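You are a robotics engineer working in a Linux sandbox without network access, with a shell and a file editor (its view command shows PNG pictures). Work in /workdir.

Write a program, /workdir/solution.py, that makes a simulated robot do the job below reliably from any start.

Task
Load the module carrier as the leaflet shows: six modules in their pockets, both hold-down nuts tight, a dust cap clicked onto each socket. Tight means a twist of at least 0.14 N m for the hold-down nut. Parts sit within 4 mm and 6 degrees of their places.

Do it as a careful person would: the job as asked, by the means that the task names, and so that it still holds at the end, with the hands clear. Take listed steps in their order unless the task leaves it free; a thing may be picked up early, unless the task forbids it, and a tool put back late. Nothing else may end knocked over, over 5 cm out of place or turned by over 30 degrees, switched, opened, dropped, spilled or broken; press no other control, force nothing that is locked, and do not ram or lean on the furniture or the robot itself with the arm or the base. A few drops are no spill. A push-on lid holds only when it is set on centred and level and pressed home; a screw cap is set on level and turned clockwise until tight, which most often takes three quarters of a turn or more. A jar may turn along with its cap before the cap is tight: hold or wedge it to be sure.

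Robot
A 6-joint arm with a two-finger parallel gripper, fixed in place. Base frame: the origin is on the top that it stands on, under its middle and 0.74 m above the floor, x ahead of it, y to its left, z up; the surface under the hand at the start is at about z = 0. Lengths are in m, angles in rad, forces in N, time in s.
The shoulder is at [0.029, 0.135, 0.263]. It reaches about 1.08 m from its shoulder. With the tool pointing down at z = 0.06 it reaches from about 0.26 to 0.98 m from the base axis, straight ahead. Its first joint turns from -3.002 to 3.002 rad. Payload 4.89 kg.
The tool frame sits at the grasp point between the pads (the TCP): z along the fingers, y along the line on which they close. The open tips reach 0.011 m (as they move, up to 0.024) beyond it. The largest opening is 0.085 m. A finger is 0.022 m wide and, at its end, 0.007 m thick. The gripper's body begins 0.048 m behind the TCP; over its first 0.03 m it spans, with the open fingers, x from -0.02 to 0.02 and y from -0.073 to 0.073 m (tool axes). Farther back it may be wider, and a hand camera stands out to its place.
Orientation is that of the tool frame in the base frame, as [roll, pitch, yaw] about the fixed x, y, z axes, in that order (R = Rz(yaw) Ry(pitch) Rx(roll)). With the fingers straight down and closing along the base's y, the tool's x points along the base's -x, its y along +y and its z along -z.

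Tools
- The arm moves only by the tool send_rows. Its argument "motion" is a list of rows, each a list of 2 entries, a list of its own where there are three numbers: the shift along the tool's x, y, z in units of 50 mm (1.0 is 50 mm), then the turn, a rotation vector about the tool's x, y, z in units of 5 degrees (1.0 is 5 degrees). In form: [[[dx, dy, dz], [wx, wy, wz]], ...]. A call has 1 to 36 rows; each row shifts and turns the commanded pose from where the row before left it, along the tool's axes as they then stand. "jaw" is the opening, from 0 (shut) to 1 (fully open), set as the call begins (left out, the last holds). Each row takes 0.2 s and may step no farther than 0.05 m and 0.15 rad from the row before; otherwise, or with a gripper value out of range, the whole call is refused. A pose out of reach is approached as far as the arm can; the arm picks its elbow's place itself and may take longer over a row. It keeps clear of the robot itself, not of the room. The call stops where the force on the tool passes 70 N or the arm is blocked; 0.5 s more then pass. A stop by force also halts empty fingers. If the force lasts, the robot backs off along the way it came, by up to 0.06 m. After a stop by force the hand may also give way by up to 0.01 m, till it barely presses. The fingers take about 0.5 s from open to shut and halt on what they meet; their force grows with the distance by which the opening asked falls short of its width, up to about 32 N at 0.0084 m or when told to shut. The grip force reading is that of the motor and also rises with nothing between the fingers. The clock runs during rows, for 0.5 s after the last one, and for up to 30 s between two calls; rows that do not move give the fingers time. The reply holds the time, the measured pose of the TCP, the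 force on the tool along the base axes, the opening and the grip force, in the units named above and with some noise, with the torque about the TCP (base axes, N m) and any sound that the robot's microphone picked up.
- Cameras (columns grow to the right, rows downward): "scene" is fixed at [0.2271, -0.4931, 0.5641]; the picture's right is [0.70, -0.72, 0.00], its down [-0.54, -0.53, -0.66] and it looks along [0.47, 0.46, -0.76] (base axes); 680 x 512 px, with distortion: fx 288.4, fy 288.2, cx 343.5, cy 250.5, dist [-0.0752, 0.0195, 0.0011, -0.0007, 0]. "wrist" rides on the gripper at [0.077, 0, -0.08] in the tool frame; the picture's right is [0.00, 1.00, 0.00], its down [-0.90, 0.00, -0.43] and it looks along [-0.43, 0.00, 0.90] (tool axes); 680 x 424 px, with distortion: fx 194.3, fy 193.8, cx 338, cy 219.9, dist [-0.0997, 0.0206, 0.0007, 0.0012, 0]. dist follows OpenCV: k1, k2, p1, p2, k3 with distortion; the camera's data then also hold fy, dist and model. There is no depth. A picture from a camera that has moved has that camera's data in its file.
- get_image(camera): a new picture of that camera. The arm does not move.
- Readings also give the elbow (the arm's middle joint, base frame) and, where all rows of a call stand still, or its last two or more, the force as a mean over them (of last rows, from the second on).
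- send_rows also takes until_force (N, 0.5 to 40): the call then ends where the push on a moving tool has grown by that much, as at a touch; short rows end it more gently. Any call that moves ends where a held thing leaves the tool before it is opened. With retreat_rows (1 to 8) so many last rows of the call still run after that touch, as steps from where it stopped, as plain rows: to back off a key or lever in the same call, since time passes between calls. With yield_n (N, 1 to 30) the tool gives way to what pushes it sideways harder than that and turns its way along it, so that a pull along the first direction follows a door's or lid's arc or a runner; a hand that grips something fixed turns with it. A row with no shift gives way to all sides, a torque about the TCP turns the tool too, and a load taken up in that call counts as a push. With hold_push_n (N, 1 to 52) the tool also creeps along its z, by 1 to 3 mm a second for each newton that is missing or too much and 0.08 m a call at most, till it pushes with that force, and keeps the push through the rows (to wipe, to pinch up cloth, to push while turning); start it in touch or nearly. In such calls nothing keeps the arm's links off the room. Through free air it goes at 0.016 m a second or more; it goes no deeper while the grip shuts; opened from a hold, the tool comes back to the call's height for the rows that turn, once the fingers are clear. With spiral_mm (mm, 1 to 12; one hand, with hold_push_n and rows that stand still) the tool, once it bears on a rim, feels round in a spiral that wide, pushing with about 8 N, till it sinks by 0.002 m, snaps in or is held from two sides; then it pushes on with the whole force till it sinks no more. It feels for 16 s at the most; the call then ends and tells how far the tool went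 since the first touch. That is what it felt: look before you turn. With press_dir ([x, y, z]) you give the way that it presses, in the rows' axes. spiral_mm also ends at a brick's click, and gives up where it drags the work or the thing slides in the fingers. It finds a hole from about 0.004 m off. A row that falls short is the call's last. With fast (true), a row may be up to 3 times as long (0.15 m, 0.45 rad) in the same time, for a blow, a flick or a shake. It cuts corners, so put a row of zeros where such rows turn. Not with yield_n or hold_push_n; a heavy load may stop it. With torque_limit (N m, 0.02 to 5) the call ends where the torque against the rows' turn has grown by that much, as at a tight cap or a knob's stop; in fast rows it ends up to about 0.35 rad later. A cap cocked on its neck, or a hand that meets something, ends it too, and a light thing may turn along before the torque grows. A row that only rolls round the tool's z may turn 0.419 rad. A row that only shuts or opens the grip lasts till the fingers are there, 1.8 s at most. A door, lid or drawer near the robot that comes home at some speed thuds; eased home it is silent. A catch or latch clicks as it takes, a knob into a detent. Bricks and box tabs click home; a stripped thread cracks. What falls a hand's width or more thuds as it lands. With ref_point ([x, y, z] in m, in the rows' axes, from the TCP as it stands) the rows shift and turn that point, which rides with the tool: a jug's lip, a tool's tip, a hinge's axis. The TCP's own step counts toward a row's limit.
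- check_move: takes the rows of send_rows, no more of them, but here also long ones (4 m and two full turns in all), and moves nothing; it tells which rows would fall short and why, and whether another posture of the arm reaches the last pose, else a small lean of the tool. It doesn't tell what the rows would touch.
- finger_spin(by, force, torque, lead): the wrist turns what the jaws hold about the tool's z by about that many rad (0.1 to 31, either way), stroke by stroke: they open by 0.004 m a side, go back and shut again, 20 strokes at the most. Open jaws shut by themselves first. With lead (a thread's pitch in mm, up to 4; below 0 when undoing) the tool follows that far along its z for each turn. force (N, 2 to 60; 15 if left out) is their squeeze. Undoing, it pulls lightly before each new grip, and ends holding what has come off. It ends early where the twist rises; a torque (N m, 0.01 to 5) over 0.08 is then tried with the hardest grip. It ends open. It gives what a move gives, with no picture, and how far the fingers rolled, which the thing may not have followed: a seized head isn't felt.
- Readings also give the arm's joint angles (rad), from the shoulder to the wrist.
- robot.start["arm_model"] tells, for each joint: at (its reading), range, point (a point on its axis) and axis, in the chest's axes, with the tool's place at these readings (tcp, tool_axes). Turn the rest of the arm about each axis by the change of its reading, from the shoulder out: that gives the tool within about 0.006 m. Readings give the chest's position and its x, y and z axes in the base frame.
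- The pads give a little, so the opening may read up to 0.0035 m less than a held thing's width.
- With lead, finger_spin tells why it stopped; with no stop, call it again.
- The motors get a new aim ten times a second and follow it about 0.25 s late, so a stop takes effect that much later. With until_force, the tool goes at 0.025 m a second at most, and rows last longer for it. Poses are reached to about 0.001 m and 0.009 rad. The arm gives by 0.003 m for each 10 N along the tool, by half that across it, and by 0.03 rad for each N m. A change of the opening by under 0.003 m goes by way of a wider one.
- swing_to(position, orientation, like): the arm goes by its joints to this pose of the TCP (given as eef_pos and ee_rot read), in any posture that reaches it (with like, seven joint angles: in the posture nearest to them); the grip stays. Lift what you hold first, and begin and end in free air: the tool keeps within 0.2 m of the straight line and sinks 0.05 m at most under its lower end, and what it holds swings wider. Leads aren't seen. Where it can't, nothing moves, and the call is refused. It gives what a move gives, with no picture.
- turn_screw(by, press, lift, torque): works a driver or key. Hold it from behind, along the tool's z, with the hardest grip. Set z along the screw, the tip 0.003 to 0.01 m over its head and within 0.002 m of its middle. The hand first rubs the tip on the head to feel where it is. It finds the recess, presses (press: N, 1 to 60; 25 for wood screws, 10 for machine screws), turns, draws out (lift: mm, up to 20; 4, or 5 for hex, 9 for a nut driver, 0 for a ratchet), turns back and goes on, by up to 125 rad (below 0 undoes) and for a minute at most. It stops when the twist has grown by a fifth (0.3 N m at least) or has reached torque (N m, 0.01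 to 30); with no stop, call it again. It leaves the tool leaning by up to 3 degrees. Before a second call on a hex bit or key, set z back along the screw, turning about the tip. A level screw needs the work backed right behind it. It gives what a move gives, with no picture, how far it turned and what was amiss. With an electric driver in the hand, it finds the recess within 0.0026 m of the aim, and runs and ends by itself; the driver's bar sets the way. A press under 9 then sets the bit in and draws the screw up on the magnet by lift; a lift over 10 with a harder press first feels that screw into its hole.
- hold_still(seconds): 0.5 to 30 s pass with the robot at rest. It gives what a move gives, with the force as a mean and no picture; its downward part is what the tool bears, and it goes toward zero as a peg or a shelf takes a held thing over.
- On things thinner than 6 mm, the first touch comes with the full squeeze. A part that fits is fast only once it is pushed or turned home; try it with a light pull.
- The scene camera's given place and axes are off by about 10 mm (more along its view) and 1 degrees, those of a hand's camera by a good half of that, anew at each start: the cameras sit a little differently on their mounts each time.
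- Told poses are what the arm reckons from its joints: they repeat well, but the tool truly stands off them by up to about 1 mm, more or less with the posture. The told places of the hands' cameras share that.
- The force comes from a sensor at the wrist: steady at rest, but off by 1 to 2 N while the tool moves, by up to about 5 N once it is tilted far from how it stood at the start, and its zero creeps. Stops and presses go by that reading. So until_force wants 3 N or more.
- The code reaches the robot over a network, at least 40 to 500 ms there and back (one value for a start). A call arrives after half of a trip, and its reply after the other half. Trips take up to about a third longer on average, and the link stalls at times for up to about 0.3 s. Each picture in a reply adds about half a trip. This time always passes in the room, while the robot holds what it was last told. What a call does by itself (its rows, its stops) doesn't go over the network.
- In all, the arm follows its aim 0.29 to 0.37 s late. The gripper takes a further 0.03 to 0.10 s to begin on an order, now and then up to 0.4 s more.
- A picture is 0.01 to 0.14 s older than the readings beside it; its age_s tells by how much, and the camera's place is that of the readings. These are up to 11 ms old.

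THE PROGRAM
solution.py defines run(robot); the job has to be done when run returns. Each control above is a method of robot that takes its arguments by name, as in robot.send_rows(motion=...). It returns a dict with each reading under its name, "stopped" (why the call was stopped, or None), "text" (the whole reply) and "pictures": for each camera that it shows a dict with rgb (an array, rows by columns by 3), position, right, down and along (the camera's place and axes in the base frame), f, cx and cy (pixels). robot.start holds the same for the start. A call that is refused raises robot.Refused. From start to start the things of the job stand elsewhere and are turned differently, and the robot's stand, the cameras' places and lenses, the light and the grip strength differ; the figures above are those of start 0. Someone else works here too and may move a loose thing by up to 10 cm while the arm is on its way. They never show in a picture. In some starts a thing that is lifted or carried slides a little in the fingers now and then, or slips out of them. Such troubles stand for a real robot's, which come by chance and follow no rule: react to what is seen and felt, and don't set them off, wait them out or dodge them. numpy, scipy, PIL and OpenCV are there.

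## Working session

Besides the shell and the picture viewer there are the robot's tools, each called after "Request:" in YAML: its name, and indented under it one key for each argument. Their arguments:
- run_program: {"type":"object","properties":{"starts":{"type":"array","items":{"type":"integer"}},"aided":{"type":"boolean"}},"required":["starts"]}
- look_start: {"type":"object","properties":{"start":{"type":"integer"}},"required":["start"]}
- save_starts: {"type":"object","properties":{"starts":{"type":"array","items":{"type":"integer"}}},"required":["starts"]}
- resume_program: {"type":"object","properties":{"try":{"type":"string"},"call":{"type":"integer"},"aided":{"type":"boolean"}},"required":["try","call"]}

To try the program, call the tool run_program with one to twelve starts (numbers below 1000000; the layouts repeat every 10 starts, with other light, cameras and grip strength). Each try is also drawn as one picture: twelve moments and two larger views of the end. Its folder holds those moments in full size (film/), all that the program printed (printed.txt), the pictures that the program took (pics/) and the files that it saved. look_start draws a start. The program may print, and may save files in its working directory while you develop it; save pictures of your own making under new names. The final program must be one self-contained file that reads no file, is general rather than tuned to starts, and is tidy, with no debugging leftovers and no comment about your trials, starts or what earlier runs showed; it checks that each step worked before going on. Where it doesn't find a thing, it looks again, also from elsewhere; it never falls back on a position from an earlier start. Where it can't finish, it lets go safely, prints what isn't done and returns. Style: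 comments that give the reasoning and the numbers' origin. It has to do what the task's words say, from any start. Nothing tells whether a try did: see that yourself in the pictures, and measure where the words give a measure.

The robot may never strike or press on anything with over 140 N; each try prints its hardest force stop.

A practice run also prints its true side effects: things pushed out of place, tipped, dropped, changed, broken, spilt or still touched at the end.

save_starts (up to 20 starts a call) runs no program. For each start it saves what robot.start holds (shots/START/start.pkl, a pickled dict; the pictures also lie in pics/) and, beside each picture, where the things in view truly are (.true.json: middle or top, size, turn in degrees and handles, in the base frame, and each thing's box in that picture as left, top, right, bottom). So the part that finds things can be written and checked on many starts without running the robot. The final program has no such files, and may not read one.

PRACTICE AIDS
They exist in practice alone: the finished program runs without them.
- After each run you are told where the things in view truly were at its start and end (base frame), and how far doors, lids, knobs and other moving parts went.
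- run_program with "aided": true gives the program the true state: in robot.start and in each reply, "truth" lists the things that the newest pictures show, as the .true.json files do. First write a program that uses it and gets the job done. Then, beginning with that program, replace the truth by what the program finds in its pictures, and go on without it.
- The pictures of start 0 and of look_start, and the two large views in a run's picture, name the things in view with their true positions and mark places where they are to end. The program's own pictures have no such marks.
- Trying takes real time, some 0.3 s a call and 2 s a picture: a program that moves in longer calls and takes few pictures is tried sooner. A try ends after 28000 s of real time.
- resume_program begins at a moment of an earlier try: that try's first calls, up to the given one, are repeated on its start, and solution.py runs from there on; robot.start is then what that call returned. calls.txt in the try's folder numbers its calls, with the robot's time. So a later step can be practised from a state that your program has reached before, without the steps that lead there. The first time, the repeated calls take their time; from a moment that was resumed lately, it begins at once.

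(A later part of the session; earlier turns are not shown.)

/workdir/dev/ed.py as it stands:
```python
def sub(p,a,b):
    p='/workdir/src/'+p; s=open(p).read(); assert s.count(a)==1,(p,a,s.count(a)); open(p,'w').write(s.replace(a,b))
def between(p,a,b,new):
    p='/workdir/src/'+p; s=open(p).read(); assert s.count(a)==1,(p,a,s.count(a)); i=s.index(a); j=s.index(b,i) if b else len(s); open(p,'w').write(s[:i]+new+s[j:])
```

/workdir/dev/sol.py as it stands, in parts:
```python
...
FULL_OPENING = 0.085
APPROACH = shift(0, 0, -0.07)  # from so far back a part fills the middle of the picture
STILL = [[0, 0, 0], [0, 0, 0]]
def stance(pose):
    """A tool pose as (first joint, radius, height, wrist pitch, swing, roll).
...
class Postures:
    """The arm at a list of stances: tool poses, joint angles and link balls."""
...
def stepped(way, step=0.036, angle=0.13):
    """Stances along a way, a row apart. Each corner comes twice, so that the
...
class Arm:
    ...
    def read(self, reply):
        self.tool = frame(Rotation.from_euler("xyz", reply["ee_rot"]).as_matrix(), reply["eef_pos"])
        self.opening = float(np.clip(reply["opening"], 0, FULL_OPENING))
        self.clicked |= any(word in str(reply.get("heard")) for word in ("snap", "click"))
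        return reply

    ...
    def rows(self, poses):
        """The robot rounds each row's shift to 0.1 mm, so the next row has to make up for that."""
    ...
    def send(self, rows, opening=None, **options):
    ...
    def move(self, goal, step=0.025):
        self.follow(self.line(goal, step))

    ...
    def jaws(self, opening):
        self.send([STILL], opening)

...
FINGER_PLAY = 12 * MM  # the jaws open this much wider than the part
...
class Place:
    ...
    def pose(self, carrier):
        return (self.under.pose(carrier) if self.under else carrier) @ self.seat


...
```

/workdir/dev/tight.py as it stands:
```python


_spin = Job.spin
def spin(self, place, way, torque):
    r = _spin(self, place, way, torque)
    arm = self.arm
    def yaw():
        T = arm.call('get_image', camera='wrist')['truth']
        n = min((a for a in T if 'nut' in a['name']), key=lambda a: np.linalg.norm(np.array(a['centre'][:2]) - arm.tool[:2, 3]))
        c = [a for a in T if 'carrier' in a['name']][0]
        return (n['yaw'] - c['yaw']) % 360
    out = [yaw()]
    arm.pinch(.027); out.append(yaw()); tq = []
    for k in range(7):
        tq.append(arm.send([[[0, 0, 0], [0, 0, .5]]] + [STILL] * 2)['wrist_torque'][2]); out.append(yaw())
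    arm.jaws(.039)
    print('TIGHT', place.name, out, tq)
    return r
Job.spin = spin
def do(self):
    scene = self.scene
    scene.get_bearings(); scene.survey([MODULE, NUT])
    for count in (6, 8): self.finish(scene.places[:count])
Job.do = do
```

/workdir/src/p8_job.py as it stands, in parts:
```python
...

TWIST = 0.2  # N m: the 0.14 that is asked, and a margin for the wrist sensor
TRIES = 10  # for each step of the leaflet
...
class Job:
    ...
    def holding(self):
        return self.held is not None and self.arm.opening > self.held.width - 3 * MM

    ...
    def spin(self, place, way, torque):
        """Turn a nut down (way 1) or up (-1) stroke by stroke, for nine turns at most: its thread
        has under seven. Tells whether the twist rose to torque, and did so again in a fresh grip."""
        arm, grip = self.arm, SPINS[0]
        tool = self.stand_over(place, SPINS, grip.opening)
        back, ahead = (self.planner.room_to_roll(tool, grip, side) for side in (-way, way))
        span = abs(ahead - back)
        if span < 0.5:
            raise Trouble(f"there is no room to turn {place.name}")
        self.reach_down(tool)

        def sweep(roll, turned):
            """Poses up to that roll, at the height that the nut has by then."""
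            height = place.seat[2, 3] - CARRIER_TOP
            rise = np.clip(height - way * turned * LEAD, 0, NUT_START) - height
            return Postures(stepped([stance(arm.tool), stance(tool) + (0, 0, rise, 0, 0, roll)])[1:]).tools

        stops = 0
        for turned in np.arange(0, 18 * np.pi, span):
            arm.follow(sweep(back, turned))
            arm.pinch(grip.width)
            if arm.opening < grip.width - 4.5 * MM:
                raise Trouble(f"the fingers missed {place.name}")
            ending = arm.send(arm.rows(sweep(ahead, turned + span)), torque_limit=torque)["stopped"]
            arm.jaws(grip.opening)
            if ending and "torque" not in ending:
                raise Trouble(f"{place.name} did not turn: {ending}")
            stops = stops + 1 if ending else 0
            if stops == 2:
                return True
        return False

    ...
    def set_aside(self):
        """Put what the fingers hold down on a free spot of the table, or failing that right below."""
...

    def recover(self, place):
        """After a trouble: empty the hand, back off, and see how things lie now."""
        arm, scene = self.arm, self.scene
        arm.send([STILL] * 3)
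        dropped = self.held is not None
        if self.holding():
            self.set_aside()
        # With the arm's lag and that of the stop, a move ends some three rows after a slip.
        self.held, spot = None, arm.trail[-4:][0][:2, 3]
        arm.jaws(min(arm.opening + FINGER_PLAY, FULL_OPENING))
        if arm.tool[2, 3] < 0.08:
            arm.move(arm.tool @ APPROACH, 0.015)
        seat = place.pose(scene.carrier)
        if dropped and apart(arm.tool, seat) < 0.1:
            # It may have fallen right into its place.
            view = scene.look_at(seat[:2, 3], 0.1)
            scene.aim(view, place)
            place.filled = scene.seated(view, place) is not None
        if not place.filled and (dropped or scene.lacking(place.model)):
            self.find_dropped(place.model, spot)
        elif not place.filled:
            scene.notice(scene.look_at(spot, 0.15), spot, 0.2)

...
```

View /tmp/m.png

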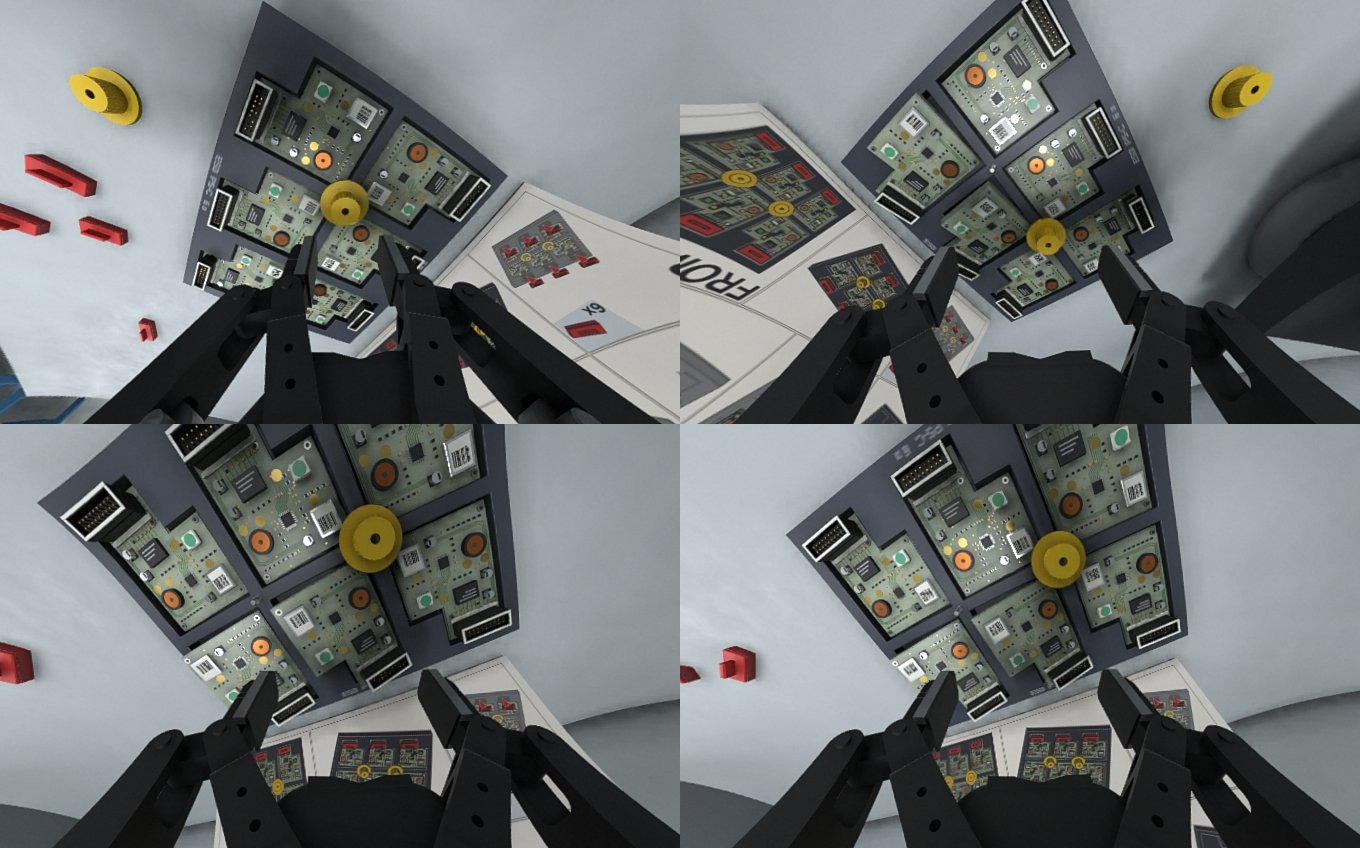

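```bash
cd /workdir && cat dev/ed.py && python3 - <<'E'
import sys; sys.path.insert(0,'dev')
from ed import *
sub('p8_job.py','TWIST = 0.2  # N m: the 0.14 that is asked, and a margin for the wrist sensor',
 'TWIST = 0.24  # N m: the 0.14 that is asked, and a margin for the wrist sensor and side forces\n'
 'LAST_STROKE = 0.6  # rad, in 30 rows')
sub('p8_job.py','''        """Turn a nut down (way 1) or up (-1) stroke by stroke, for nine turns at most: its thread
        has under seven. Tells whether the twist rose to torque, and did so again in a fresh grip."""''',
'''        """Turn a nut down (way 1) or up (-1) stroke by stroke, for nine turns at most: its thread
        has under seven. Tells whether the twist rose to torque, and did so again in a fresh grip.
        That second stroke is slow, as the arm overshoots a stop and turns the nut back a little."""''')
sub('p8_job.py','if span < 0.5:','if span < LAST_STROKE:')
sub('p8_job.py','''        def sweep(roll, turned):''','''        def sweep(roll, turned, pace=0.13):''')
sub('p8_job.py','''            return Postures(stepped([stance(arm.tool), stance(tool) + (0, 0, rise, 0, 0, roll)])[1:]).tools''',
'''            ends = [stance(arm.tool), stance(tool) + (0, 0, rise, 0, 0, roll)]
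            return Postures(stepped(ends, angle=pace)[1:]).tools''')
sub('p8_job.py','''            ending = arm.send(arm.rows(sweep(ahead, turned + span)), torque_limit=torque)["stopped"]''',
'''            stroke = (sweep(back + way * LAST_STROKE, turned, LAST_STROKE / 30) if stops
                      else sweep(ahead, turned + span))
            ending = arm.send(arm.rows(stroke), torque_limit=torque)["stopped"]''')
between('p8_job.py','    def recover(self, place):','        seat = place.pose(scene.carrier)\n        if dropped and','''    def free_hand(self, height):
        """Leave nothing in the fingers, and back off if they are lower than that."""
        arm = self.arm
        if self.holding():
            self.set_aside()
        self.held = None
        arm.jaws(min(arm.opening + FINGER_PLAY, FULL_OPENING))
        if arm.tool[2, 3] < height:
            arm.move(arm.tool @ APPROACH, 0.015)

    def recover(self, place):
        """After a trouble: empty the hand, back off, and see how things lie now."""
        arm, scene = self.arm, self.scene
        arm.send([STILL] * 3)
        dropped = self.held is not None
        if self.holding():
            self.set_aside()
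        # With the arm's lag and that of the stop, a move ends some three rows after a slip.
        spot = arm.trail[-4:][0][:2, 3]
        self.free_hand(0.08)
''')
E
sed -n '/def free_hand/,/def review/p' src/p8_job.py
```

```text
def sub(p,a,b):
    p='/workdir/src/'+p; s=open(p).read(); assert s.count(a)==1,(p,a,s.count(a)); open(p,'w').write(s.replace(a,b))
def between(p,a,b,new):
    p='/workdir/src/'+p; s=open(p).read(); assert s.count(a)==1,(p,a,s.count(a)); i=s.index(a); j=s.index(b,i) if b else len(s); open(p,'w').write(s[:i]+new+s[j:])
    def free_hand(self, height):
        """Leave nothing in the fingers, and back off if they are lower than that."""
        arm = self.arm
        if self.holding():
            self.set_aside()
        self.held = None
        arm.jaws(min(arm.opening + FINGER_PLAY, FULL_OPENING))
        if arm.tool[2, 3] < height:
            arm.move(arm.tool @ APPROACH, 0.015)

    def recover(self, place):
        """After a trouble: empty the hand, back off, and see how things lie now."""
        arm, scene = self.arm, self.scene
        arm.send([STILL] * 3)
        dropped = self.held is not None
        if self.holding():
            self.set_aside()
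        # With the arm's lag and that of the stop, a move ends some three rows after a slip.
        spot = arm.trail[-4:][0][:2, 3]
        self.free_hand(0.08)
        seat = place.pose(scene.carrier)
        if dropped and apart(arm.tool, seat) < 0.1:
            # It may have fallen right into its place.
            view = scene.look_at(seat[:2, 3], 0.1)
            scene.aim(view, place)
            place.filled = scene.seated(view, place) is not None
        if not place.filled and (dropped or scene.lacking(place.model)):
            self.find_dropped(place.model, spot)
        elif not place.filled:
            scene.notice(scene.look_at(spot, 0.15), spot, 0.2)

    def review(self):
```

```bash
cd /workdir && python3 - <<'E'
import sys; sys.path.insert(0,'dev')
from ed import *
between('p8_job.py','    def free_hand(self, height):','        seat = place.pose(scene.carrier)\n        if dropped and','''    def open_up(self, height):
        """Free the fingers from whatever they touch, and back off if they are lower than that."""
        arm = self.arm
        arm.jaws(min(arm.opening + FINGER_PLAY, FULL_OPENING))
        if arm.tool[2, 3] < height:
            arm.move(arm.tool @ APPROACH, 0.015)

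    def recover(self, place):
        """After a trouble: empty the hand, back off, and see how things lie now."""
        arm, scene = self.arm, self.scene
        arm.send([STILL] * 3)
        dropped = self.held is not None
        if self.holding():
            self.set_aside()
        # With the arm's lag and that of the stop, a move ends some three rows after a slip.
        self.held, spot = None, arm.trail[-4:][0][:2, 3]
        self.open_up(0.08)
''')
sub('p8_job.py','''        arm = self.arm
        if self.holding():
            self.set_aside()
        if arm.tool[2, 3] < 0.16:
            arm.move(arm.tool @ APPROACH)
''','''        if self.holding():
            self.set_aside()
        self.open_up(0.16)
''')
s=open('dev/tight.py').read()
s=s.replace("    arm = self.arm\n    def yaw","    arm = self.arm\n    if way < 0: return r\n    def yaw")
open('dev/tight.py','w').write(s)
E
cat dev/pop.py; dev/mk.sh dbg tight.py; awk 'length>110' dev/sol.py; cat dev/mock.py | head -40
```

```text
def do(self):
    arm, scene = self.arm, self.scene
    arm.jaws(.045); arm.rise(.08)
    def fc(): scene.carrier = flat(.673, .2143, -136.5 * DEG); return [None, None]
    def cal():
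        scene.mount_error = np.array([-1.5, -4.5, -3.3, -2.1, -1.8, 5.3]) * 1e-3
        return [scene.look_at(scene.carrier[:2, 3], .16)]
    scene.find_carrier = fc; scene.calibrate = cal
    scene.find_leaflet = lambda v: flat(.8674, .0423, -135 * DEG) @ shift(0, -.0965, 0)
    scene.get_bearings()
    for p in scene.places[:8]: p.filled = p.done = True
    for p in scene.places[6:8]: p.seat = level(p.seat, CARRIER_TOP + .001)
    scene.places[7].done = False
    scene.loose = [p for p in scene.loose if p.model is CAP]
    scene.survey([CAP])
    for count in (8, 14): self.finish(scene.places[:count])
Job.do = do
"""Kinematic mock: true vision replaced by truth. python mock.py seed..."""
import sys, time, traceback
from lay import *
import sol
class Refused(Exception): pass
class Thing:
    def __init__(s,m,p): s.model=m; s.pose=p; s.place=None; s.z=0
class Fake:
    Refused=Refused
    def __init__(s,k,seed,pmove=0,pdrop=0,verbose=0):
        s.L=layout(k); s.rng=np.random.default_rng(seed); s.things=[Thing(m,p) for m,p in s.L['parts']]
        s.carrier=s.L['carrier']; s.tool=shift(.3885,.2126,.2538)@turn(EZ*np.pi)@DOWN; s.op=.085; s.held=None; s.n=0; s.clock=0; s.pmove=pmove; s.pdrop=pdrop
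        s.events=[]; s.threaded=None; s.start=s.reply(); s.npic=0
    def reply(s,**k): return dict(dict(eef_pos=s.tool[:3,3].tolist(),ee_rot=Rotation.from_matrix(s.tool[:3,:3]).as_euler('xyz').tolist(),opening=s.op,stopped=None,text='',clock=s.clock),**k)
    def get_image(s,camera):
        s.npic+=1; s.clock+=.5
        p=s.tool@MOUNT if camera=='wrist' else frame(np.array([(.7,-.72,0),(-.54,-.53,-.66),(.47,.46,-.76)]).T,(.2271,-.4931,.5641))
        w=camera=='wrist'
        return dict(pictures={camera:dict(rgb=np.full((424 if w else 512,680,3),100,np.uint8),position=p[:3,3],right=p[:3,0],down=p[:3,1],along=p[:3,2],f=194 if w else 288,cx=340,cy=220 if w else 250)})
    def check_move(s,motion): return {}
    def support(s,t,pose):
        c=inv(s.carrier)@pose
        for half in (np.eye(4),turn(EZ*np.pi)):
            if t.model is MODULE and any(apart(half@c,p)<.003 for p in POCKETS): return POCKET_FLOOR
            if t.model is NUT and any(apart(c,p)<.003 for p in STUDS): return min(CARRIER_TOP+NUT_START,pose[2,3]) if s.threaded is t else CARRIER_TOP+NUT_START
        if t.model is CAP and any(o.model is MODULE and apart(o.pose@CAP_SEAT,pose)<.003 for o in s.things): return .028
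        return 0
    def send_rows(s,motion,jaw=None,until_force=None,**k):
        assert 1<=len(motion)<=36
        s.clock+=.7; heard=None
        if jaw is not None:
            assert 0<=jaw<=1
            shut=jaw==0 or (len(motion)==1 and jaw*.085<s.op-.015); s.asked=jaw*.085
            if shut and not s.held:
                s.op=jaw*.085
                tip=apply(s.tool,EZ*.02)
                for t in s.things:
                    if min(x.distance(tip) for x in placed(t.model.solids,t.pose))<.011 :
                        G=[g for g in GRIPS[t.model]+DRAGS[t.model]]
                        if t.model is NUT: s.op=.027
```

Request:
run_program:
  starts: [80,83,84,88]
  aided: true

```text
start 80: the program ran to its end; ended at 813 s after 341 calls; force stops 0; side effects: none; picture: runs/033_start80/film.png
truly, at the start (base frame, m): module carrier middle [0.553, -0.035, 0.02], turned -45.0 degrees; tested control module middle [0.354, -0.177, 0.015], turned 138.0 degrees; tested control module middle [0.248, 0.114, 0.015], turned 141.0 degrees; tested control module middle [0.442, 0.191, 0.015], turned -55.0 degrees; tested control module middle [0.417, 0.359, 0.015], turned 41.0 degrees; tested control module middle [0.726, -0.211, 0.015], turned 138.0 degrees; tested control module middle [0.976, -0.17, 0.015], turned -2.0 degrees; dust cap middle [0.878, -0.235, 0.011], turned -91.0 degrees; dust cap middle [0.777, -0.292, 0.011], turned -152.0 degrees; dust cap middle [0.911, -0.307, 0.011], turned -70.0 degrees; dust cap middle [0.444, -0.241, 0.011], turned 77.0 degrees; dust cap middle [0.865, -0.391, 0.011], turned 5.0 degrees; dust cap middle [0.487, -0.36, 0.011], turned -56.0 degrees; hold-down nut middle [0.593, -0.301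, 0.011], turned -146.0 degrees; hold-down nut middle [0.713, -0.349, 0.011], turned 70.0 degrees
truly, at the end (base frame, m): module carrier middle [0.552, -0.035, 0.02], turned -45.0 degrees; tested control module middle [0.58, -0.153, 0.021], turned 135.0 degrees; tested control module middle [0.433, -0.008, 0.021], turned 135.0 degrees; tested control module middle [0.523, 0.083, 0.021], turned -45.0 degrees; tested control module middle [0.507, -0.081, 0.021], turned 135.0 degrees; tested control module middle [0.596, 0.01, 0.021], turned -44.0 degrees; tested control module middle [0.669, -0.062, 0.021], turned -45.0 degrees; dust cap middle [0.878, -0.235, 0.011], turned -91.0 degrees; dust cap middle [0.777, -0.292, 0.011], turned -152.0 degrees; dust cap middle [0.911, -0.307, 0.011], turned -70.0 degrees; dust cap middle [0.444, -0.241, 0.011], turned 77.0 degrees; dust cap middle [0.865, -0.391, 0.011], turned 5.0 degrees; dust cap middle [0.487, -0.36, 0.011], turned -56.0 degrees; hold-down nut middle [0.516, 0.002, 0.034], turned 168.0 degrees; hold-down nut middle [0.589, -0.071, 0.034], turned -107.0 degrees; leaflet middle [0.728, 0.16, 0.133], turned -45.0 degrees
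module 4: the fingers met something on their way down
module 5: a move ended early (stopped in row 19: the held thing left the tool; the commanded pose is now the measured one)
TIGHT nut 1 [217.0, 217.0, 215.0, 213.0, 213.0, 213.0, 213.0, 213.0, 213.0] [0.26, 0.33, 0.57, 0.44, 0.46, 0.43, 0.38]
nut 2: a move ended early (stopped in row 8: the held thing left the tool; the commanded pose is now the measured one)
TIGHT nut 2 [299.0, 299.0, 298.0, 298.0, 298.0, 298.0, 298.0, 298.0, 298.0] [0.45, 0.49, 0.49, 0.47, 0.43, 0.4, 0.38]
The carrier is loaded.

start 83: the program ran to its end; ended at 886 s after 367 calls; force stops 0; side effects: none; picture: runs/033_start83/film.png
truly, at the start (base frame, m): module carrier middle [0.349, -0.295, 0.02], turned -88.0 degrees; tested control module middle [0.224, -0.065, 0.015], turned -85.0 degrees; tested control module middle [0.193, 0.083, 0.015], turned -59.0 degrees; tested control module middle [0.382, -0.038, 0.015], turned -92.0 degrees; tested control module middle [0.571, 0.0, 0.015], turned -5.0 degrees; tested control module middle [0.388, -0.542, 0.015], turned 167.0 degrees; tested control module middle [0.524, -0.728, 0.015], turned 59.0 degrees; dust cap middle [0.141, -0.319, 0.011], turned -108.0 degrees; dust cap middle [0.115, -0.684, 0.011], turned -95.0 degrees; dust cap middle [0.15, -0.758, 0.011], turned 114.0 degrees; dust cap middle [0.238, -0.546, 0.011], turned -125.0 degrees; dust cap middle [0.295, -0.73, 0.011], turned -5.0 degrees; dust cap middle [0.167, -0.523, 0.011], turned 172.0 degrees; hold-down nut middle [0.249, -0.625, 0.011], turned -80.0 degrees; hold-down nut middle [0.072, -0.536, 0.011], turned -108.0 degrees
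truly, at the end (base frame, m): module carrier middle [0.347, -0.294, 0.02], turned -88.0 degrees; tested control module middle [0.284, -0.297, 0.021], turned 92.0 degrees; tested control module middle [0.28, -0.194, 0.021], turned 92.0 degrees; tested control module middle [0.407, -0.189, 0.021], turned -88.0 degrees; tested control module middle [0.287, -0.399, 0.021], turned 92.0 degrees; tested control module middle [0.411, -0.292, 0.021], turned -88.0 degrees; tested control module middle [0.414, -0.395, 0.021], turned -88.0 degrees; dust cap middle [0.141, -0.319, 0.011], turned -108.0 degrees; dust cap middle [0.115, -0.684, 0.011], turned -95.0 degrees; dust cap middle [0.15, -0.758, 0.011], turned 114.0 degrees; dust cap middle [0.238, -0.546, 0.011], turned -125.0 degrees; dust cap middle [0.295, -0.73, 0.011], turned -5.0 degrees; dust cap middle [0.167, -0.523, 0.011], turned 172.0 degrees; hold-down nut middle [0.346, -0.242, 0.034], turned -167.0 degrees; hold-down nut middle [0.349, -0.345, 0.034], turned 104.0 degrees; leaflet middle [0.622, -0.302, 0.133], turned -88.0 degrees
module 6: the fingers missed the module
module 6: a move ended early (stopped in row 7: the held thing left the tool; the commanded pose is now the measured one)
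TIGHT nut 1 [285.0, 285.0, 283.0, 281.0, 281.0, 281.0, 281.0, 281.0, 281.0] [0.25, 0.26, 0.36, 0.32, 0.32, 0.3, 0.25]
TIGHT nut 2 [192.0, 192.0, 192.0, 192.0, 192.0, 192.0, 192.0, 192.0, 192.0] [0.38, 0.36, 0.32, 0.29, 0.26, 0.26, 0.23]
The carrier is loaded.

start 84: the program ran to its end; ended at 2102 s after 692 calls; force stops 0; side effects: none; picture: runs/033_start84/film.png
truly, at the start (base frame, m): module carrier middle [0.47, 0.027, 0.02], turned -48.0 degrees; tested control module middle [0.237, 0.133, 0.015], turned -55.0 degrees; tested control module middle [0.086, 0.176, 0.015], turned -48.0 degrees; tested control module middle [0.422, 0.342, 0.015], turned -160.0 degrees; tested control module middle [0.118, 0.329, 0.015], turned 38.0 degrees; tested control module middle [0.705, -0.124, 0.015], turned -78.0 degrees; tested control module middle [0.919, -0.216, 0.015], turned 1.0 degrees; dust cap middle [0.727, -0.374, 0.011], turned 91.0 degrees; dust cap middle [0.689, -0.286, 0.011], turned -14.0 degrees; dust cap middle [0.569, -0.365, 0.011], turned 143.0 degrees; dust cap middle [0.305, -0.24, 0.011], turned -146.0 degrees; dust cap middle [0.378, -0.259, 0.011], turned 47.0 degrees; dust cap middle [0.327, -0.349, 0.011], turned 31.0 degrees; hold-down nut middle [0.411, -0.368, 0.011], turned 39.0 degrees; hold-down nut middle [0.263, -0.122, 0.011], turned 92.0 degrees; leaflet middle [0.698, 0.189, 0.133], turned -46.0 degrees
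truly, at the end (base frame, m): module carrier middle [0.461, 0.028, 0.02], turned -47.0 degrees; tested control module middle [0.487, -0.091, 0.021], turned 133.0 degrees; tested control module middle [0.414, -0.017, 0.021], turned 133.0 degrees; tested control module middle [0.345, 0.061, 0.021], turned 133.0 degrees; tested control module middle [0.438, 0.149, 0.021], turned -47.0 degrees; tested control module middle [0.509, 0.072, 0.021], turned -47.0 degrees; tested control module middle [0.578, -0.005, 0.021], turned -47.0 degrees; dust cap middle [0.727, -0.374, 0.011], turned 91.0 degrees; dust cap middle [0.689, -0.286, 0.011], turned -14.0 degrees; dust cap middle [0.569, -0.365, 0.011], turned 143.0 degrees; dust cap middle [0.305, -0.24, 0.011], turned -146.0 degrees; dust cap middle [0.378, -0.259, 0.011], turned 47.0 degrees; dust cap middle [0.327, -0.349, 0.011], turned 31.0 degrees; hold-down nut middle [0.426, 0.065, 0.034], turned -76.0 degrees; hold-down nut middle [0.496, -0.01, 0.034], turned -174.0 degrees; leaflet middle [0.698, 0.189, 0.133], turned -46.0 degrees
module 2: a move ended early (stopped in row 12: the held thing left the tool; the commanded pose is now the measured one)
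TIGHT nut 1 [9.0, 9.0, 8.0, 8.0, 8.0, 8.0, 8.0, 9.0, 9.0] [0.65, 0.55, 0.53, 0.5, 0.42, 0.19, 0.31]
TIGHT nut 2 [155.0, 155.0, 155.0, 155.0, 155.0, 155.0, 155.0, 155.0, 155.0] [0.36, 0.29, 0.24, 0.21, 0.16, 0.11, 0.04]
module 3: module 3 does not show in its place
TIGHT nut 1 [334.0, 334.0, 332.0, 330.0, 330.0, 330.0, 330.0, 330.0, 330.0] [0.25, 0.43, 0.36, 0.32, 0.22, 0.18, 0.15]
TIGHT nut 2 [233.0, 233.0, 233.0, 233.0, 233.0, 233.0, 233.0, 233.0, 233.0] [0.49, 0.43, 0.42, 0.34, 0.36, 0.29, 0.27]
The carrier is loaded.

start 88: the program ran to its end; ended at 836 s after 337 calls; force stops 0; side effects: none; picture: runs/033_start88/film.png
truly, at the start (base frame, m): module carrier middle [0.404, -0.227, 0.02], turned 46.0 degrees; tested control module middle [0.249, -0.041, 0.015], turned -178.0 degrees; tested control module middle [0.41, 0.318, 0.015], turned -138.0 degrees; tested control module middle [0.351, 0.186, 0.015], turned 96.0 degrees; tested control module middle [0.511, 0.037, 0.015], turned 144.0 degrees; tested control module middle [0.828, -0.204, 0.015], turned -62.0 degrees; tested control module middle [0.971, -0.31, 0.015], turned 42.0 degrees; dust cap middle [0.692, -0.434, 0.011], turned -5.0 degrees; dust cap middle [0.759, -0.295, 0.011], turned 42.0 degrees; dust cap middle [0.656, -0.29, 0.011], turned -18.0 degrees; dust cap middle [0.564, -0.36, 0.011], turned -160.0 degrees; dust cap middle [0.637, -0.107, 0.011], turned 67.0 degrees; dust cap middle [0.633, -0.397, 0.011], turned -108.0 degrees; hold-down nut middle [0.865, -0.399, 0.011], turned 53.0 degrees; hold-down nut middle [0.794, -0.594, 0.011], turned 32.0 degrees
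truly, at the end (base frame, m): module carrier middle [0.403, -0.226, 0.02], turned 46.0 degrees; tested control module middle [0.377, -0.345, 0.021], turned -134.0 degrees; tested control module middle [0.52, -0.196, 0.021], turned -134.0 degrees; tested control module middle [0.428, -0.108, 0.021], turned 46.0 degrees; tested control module middle [0.287, -0.256, 0.021], turned 47.0 degrees; tested control module middle [0.357, -0.183, 0.021], turned 46.0 degrees; tested control module middle [0.449, -0.27, 0.021], turned -134.0 degrees; dust cap middle [0.692, -0.434, 0.011], turned -5.0 degrees; dust cap middle [0.759, -0.295, 0.011], turned 42.0 degrees; dust cap middle [0.656, -0.29, 0.011], turned -18.0 degrees; dust cap middle [0.564, -0.36, 0.011], turned -160.0 degrees; dust cap middle [0.637, -0.107, 0.011], turned 67.0 degrees; dust cap middle [0.633, -0.397, 0.011], turned -108.0 degrees; hold-down nut middle [0.367, -0.264, 0.034], turned -52.0 degrees; hold-down nut middle [0.438, -0.189, 0.034], turned -41.0 degrees
module 3: a move ended early (stopped in row 7: the held thing left the tool; the commanded pose is now the measured one)
TIGHT nut 1 [262.0, 262.0, 262.0, 262.0, 262.0, 262.0, 262.0, 262.0, 262.0] [0.58, 0.54, 0.52, 0.44, 0.39, 0.29, 0.29]
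TIGHT nut 2 [275.0, 275.0, 273.0, 272.0, 272.0, 272.0, 272.0, 272.0, 272.0] [0.23, 0.42, 0.63, 0.65, 0.58, 0.54, 0.53]
The carrier is loaded.
```

```bash
cd /workdir && grep -nE 'stroke|!!|seated.*False|=====|stop' runs/033_start84/log.txt | cut -c1-170 | sed -n 14,75p
```

```text
92:127  314 p43 step ======== module 5 fastened False [3.7s]
101:141  346 p47    stop stopped in row 6: the force on the tool changed by as much a  [0.4, 1.2, -0.1]
105:144  350 p48 step ======== module 6 fastened False [3.3s]
122:160  389 p53    stop stopped in row 5: the force on the tool changed by as much a  [1.5, 0.4, 0.7]
127:170  421 p55     stroke 35 [0.4353, 0.0643, 0.0603] [6.5, 3.9, 1.6] 0.01 j 2.332 0.0262 None 
128:175  442 p55     stroke 35 [0.4346, 0.0641, 0.0595] [7.9, 3.0, 0.7] 0.02 j 2.32 0.0269 None 
129:180  465 p55     stroke 35 [0.4341, 0.064, 0.0584] [3.9, 4.1, 2.5] 0.03 j 2.327 0.0248 None 
130:185  486 p55     stroke 35 [0.4336, 0.0636, 0.0576] [0.0, 1.1, -0.1] 0.02 j 2.325 0.0269 None 
131:190  507 p55     stroke 35 [0.4335, 0.0637, 0.057] [-6.4, 0.6, -0.5] 0.02 j 2.321 0.0259 None 
132:195  529 p55     stroke 35 [0.434, 0.0641, 0.0567] [-8.8, 4.3, 2.7] 0.02 j 2.325 0.0252 None 
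133:200  550 p55     stroke 35 [0.4369, 0.0642, 0.0554] [3.2, 7.0, -0.8] -0.02 j 2.313 0.0269 None 
134:205  571 p55     stroke 35 [0.4352, 0.063, 0.0568] [7.3, 0.7, 3.5] 0.02 j 2.318 0.0255 None 
135:210  589 p55     stroke 35 [0.4345, 0.0621, 0.0542] [0.4, 1.2, 0.2] -0.2 j 0.271 0.0262 stopped in row 19: the torque grew by th 
136:214  599 p55     stroke 31 [0.4337, 0.0629, 0.0541] [-0.6, 0.6, -0.5] -0.16 j -2.066 0.0262 stopped in row 3: the torque grew by the 
140:235  625 p65 step ======== nut 1 fastened False [2.6s]
149:250  657 p69    stop stopped in row 5: the force on the tool changed by as much a  [-0.2, 1.6, -0.7]
154:260  686 p71     stroke 35 [0.5035, -0.0082, 0.0606] [4.3, 4.3, -0.6] 0.02 j 2.161 0.0269 None 
155:265  708 p71     stroke 35 [0.5029, -0.0093, 0.06] [8.2, 3.8, -0.4] 0.01 j 2.152 0.0252 None 
156:270  729 p71     stroke 35 [0.5018, -0.01, 0.0607] [4.2, 0.2, 1.6] 0.01 j 2.154 0.0269 None 
157:275  750 p71     stroke 35 [0.5015, -0.0098, 0.059] [-3.7, -2.7, -0.8] 0.02 j 2.152 0.0259 None 
158:280  772 p71     stroke 35 [0.5022, -0.0093, 0.0589] [-8.5, -2.5, -0.9] 0.02 j 2.157 0.0259 None 
159:285  793 p71     stroke 35 [0.5034, -0.0079, 0.0588] [-3.2, 4.3, 0.6] 0.01 j 2.161 0.0269 None 
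160:290  815 p71     stroke 35 [0.5043, -0.0078, 0.0577] [2.9, 7.3, -0.8] 0.01 j 2.166 0.0248 None 
161:295  836 p71     stroke 35 [0.5026, -0.0087, 0.0573] [7.0, 2.6, 1.3] -0.01 j 2.157 0.0269 None 
162:300  856 p71     stroke 35 [0.5011, -0.0087, 0.0562] [-0.1, 1.0, -1.5] -0.28 j 0.513 0.0248 stopped in row 22: the torque grew by th 
163:304  867 p71     stroke 31 [0.5017, -0.009, 0.0558] [-1.1, 0.7, -0.9] -0.26 j -2.208 0.0269 stopped in row 4: the torque grew by the 
167:325  892 p81 step ======== nut 2 fastened False [3.0s]
171:327  896 p82 seated module 3 False [-0.7  4.4  0.4  0.  -0.  -0.2] 0.28 err [ -5.6   5.3 -14.1] yaw -8.1 truetilt 15 
179:328  896 p83 seated module 3 False [-0.7 -3.8  0.1  0.   0.  -0.7] 0.28 err [-11.6  -0.3 -14.3] yaw -8.6 truetilt 15 
181:330  901 p84 seated module 3 False [-1.7 -2.3  0.4 -0.  -0.  -1.4] 0.19 err [-11.2   2.2 -13.6] yaw -9.2 truetilt 15 
182:330  901 p84 !! step module 3 does not show in its place
189:344  939 p88     stroke 35 [0.4306, 0.0656, 0.055] [0.7, 4.4, -1.3] -0.04 j -2.098 0.0255 None 
190:349  960 p88     stroke 35 [0.4306, 0.0653, 0.0563] [-3.0, 3.9, -0.4] -0.03 j -2.096 0.0269 None 
191:354  982 p88     stroke 35 [0.4308, 0.0647, 0.0564] [0.5, 3.8, -1.8] -0.04 j -2.091 0.0248 None 
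192:359 1002 p88     stroke 35 [0.4304, 0.0646, 0.0567] [-2.7, 1.7, -1.9] -0.04 j -2.098 0.0269 None 
193:364 1023 p88     stroke 35 [0.4302, 0.0642, 0.0583] [-0.6, -2.7, -1.6] -0.04 j -2.093 0.0259 None 
194:369 1044 p88     stroke 35 [0.4302, 0.064, 0.059] [-2.8, -1.8, -0.3] -0.02 j -2.096 0.0262 None 
195:374 1065 p88     stroke 35 [0.4299, 0.0639, 0.0591] [-0.9, -1.8, -1.6] -0.05 j -2.094 0.0269 None 
196:379 1086 p88     stroke 35 [0.4298, 0.0642, 0.0601] [-6.4, -1.6, -0.4] -0.05 j -2.089 0.0252 None 
197:384 1108 p88     stroke 35 [0.4323, 0.0617, 0.0606] [1.3, -5.7, -1.4] -0.02 j -2.098 0.0269 None 
198:389 1129 p88     stroke 35 [0.4311, 0.0639, 0.0616] [3.2, -5.6, 3.3] -0.03 j -2.094 0.0255 None 
199:394 1150 p88     stroke 35 [0.4303, 0.0655, 0.0599] [4.2, -5.4, -1.0] -0.02 j -2.089 0.0252 None 
200:399 1172 p88     stroke 35 [0.4302, 0.0657, 0.0612] [3.5, -0.8, 0.3] -0.01 j -2.093 0.0273 None 
201:404 1194 p88     stroke 35 [0.4301, 0.0656, 0.0598] [0.0, 0.8, -1.3] -0.02 j -2.093 0.0259 None 
202:411 1209 p88    stop stopped in row 8: the force on the tool changed by as much a  [-0.1, 1.0, -1.3]
211:425 1248 p92     stroke 35 [0.5012, -0.0085, 0.0557] [0.3, 3.8, -1.1] -0.03 j -2.236 0.0252 None 
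212:430 1269 p92     stroke 35 [0.501, -0.0087, 0.057] [-0.2, 4.7, 1.3] -0.04 j -2.246 0.0269 None 
213:435 1290 p92     stroke 35 [0.5004, -0.0089, 0.0563] [-1.7, 7.4, -2.2] -0.04 j -2.246 0.0262 None 
214:440 1312 p92     stroke 35 [0.5005, -0.0097, 0.0596] [-3.6, 5.8, 3.4] 0.01 j -2.234 0.0252 None 
215:445 1333 p92     stroke 35 [0.5009, -0.0098, 0.057] [-2.4, 4.7, -3.9] -0.04 j -2.238 0.0269 None 
216:450 1355 p92     stroke 35 [0.5006, -0.0107, 0.0601] [-1.1, 1.6, 1.9] -0.03 j -2.234 0.0248 None 
217:455 1376 p92     stroke 35 [0.5003, -0.0104, 0.0598] [-2.7, -1.1, -1.7] -0.04 j -2.246 0.0269 None 
218:460 1398 p92     stroke 35 [0.5009, -0.0116, 0.0615] [-1.4, -4.6, 0.0] -0.04 j -2.241 0.0262 None 
219:465 1420 p92     stroke 35 [0.5004, -0.011, 0.0607] [1.0, -5.5, -2.5] -0.01 j -2.244 0.0259 None 
220:470 1441 p92     stroke 35 [0.5004, -0.0105, 0.0607] [2.0, -5.0, -2.2] 0.0 j -2.238 0.0269 None 
221:475 1462 p92     stroke 35 [0.5007, -0.0098, 0.0607] [-1.4, -4.1, 0.2] 0.0 j -2.232 0.0252 None 
222:480 1484 p92     stroke 35 [0.5006, -0.0103, 0.0609] [-1.4, -1.6, 0.5] -0.01 j -2.241 0.0269 None 
223:485 1504 p92     stroke 35 [0.5003, -0.0098, 0.0612] [-3.8, 1.8, 1.3] -0.02 j -2.239 0.0262 None 
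224:492 1519 p92    stop stopped in row 8: the force on the tool changed by as much a  [0.3, 1.4, -0.9]
238:508 1553 p97    stop stopped in row 6: the force on the tool changed by as much a  [-0.3, 0.8, -1.8]
242:511 1557 p98 step ======== module 3 fastened False [8.5s]
251:525 1596 p102    stop stopped in row 5: the force on the tool changed by as much a  [0.6, 1.0, -2.1]
```

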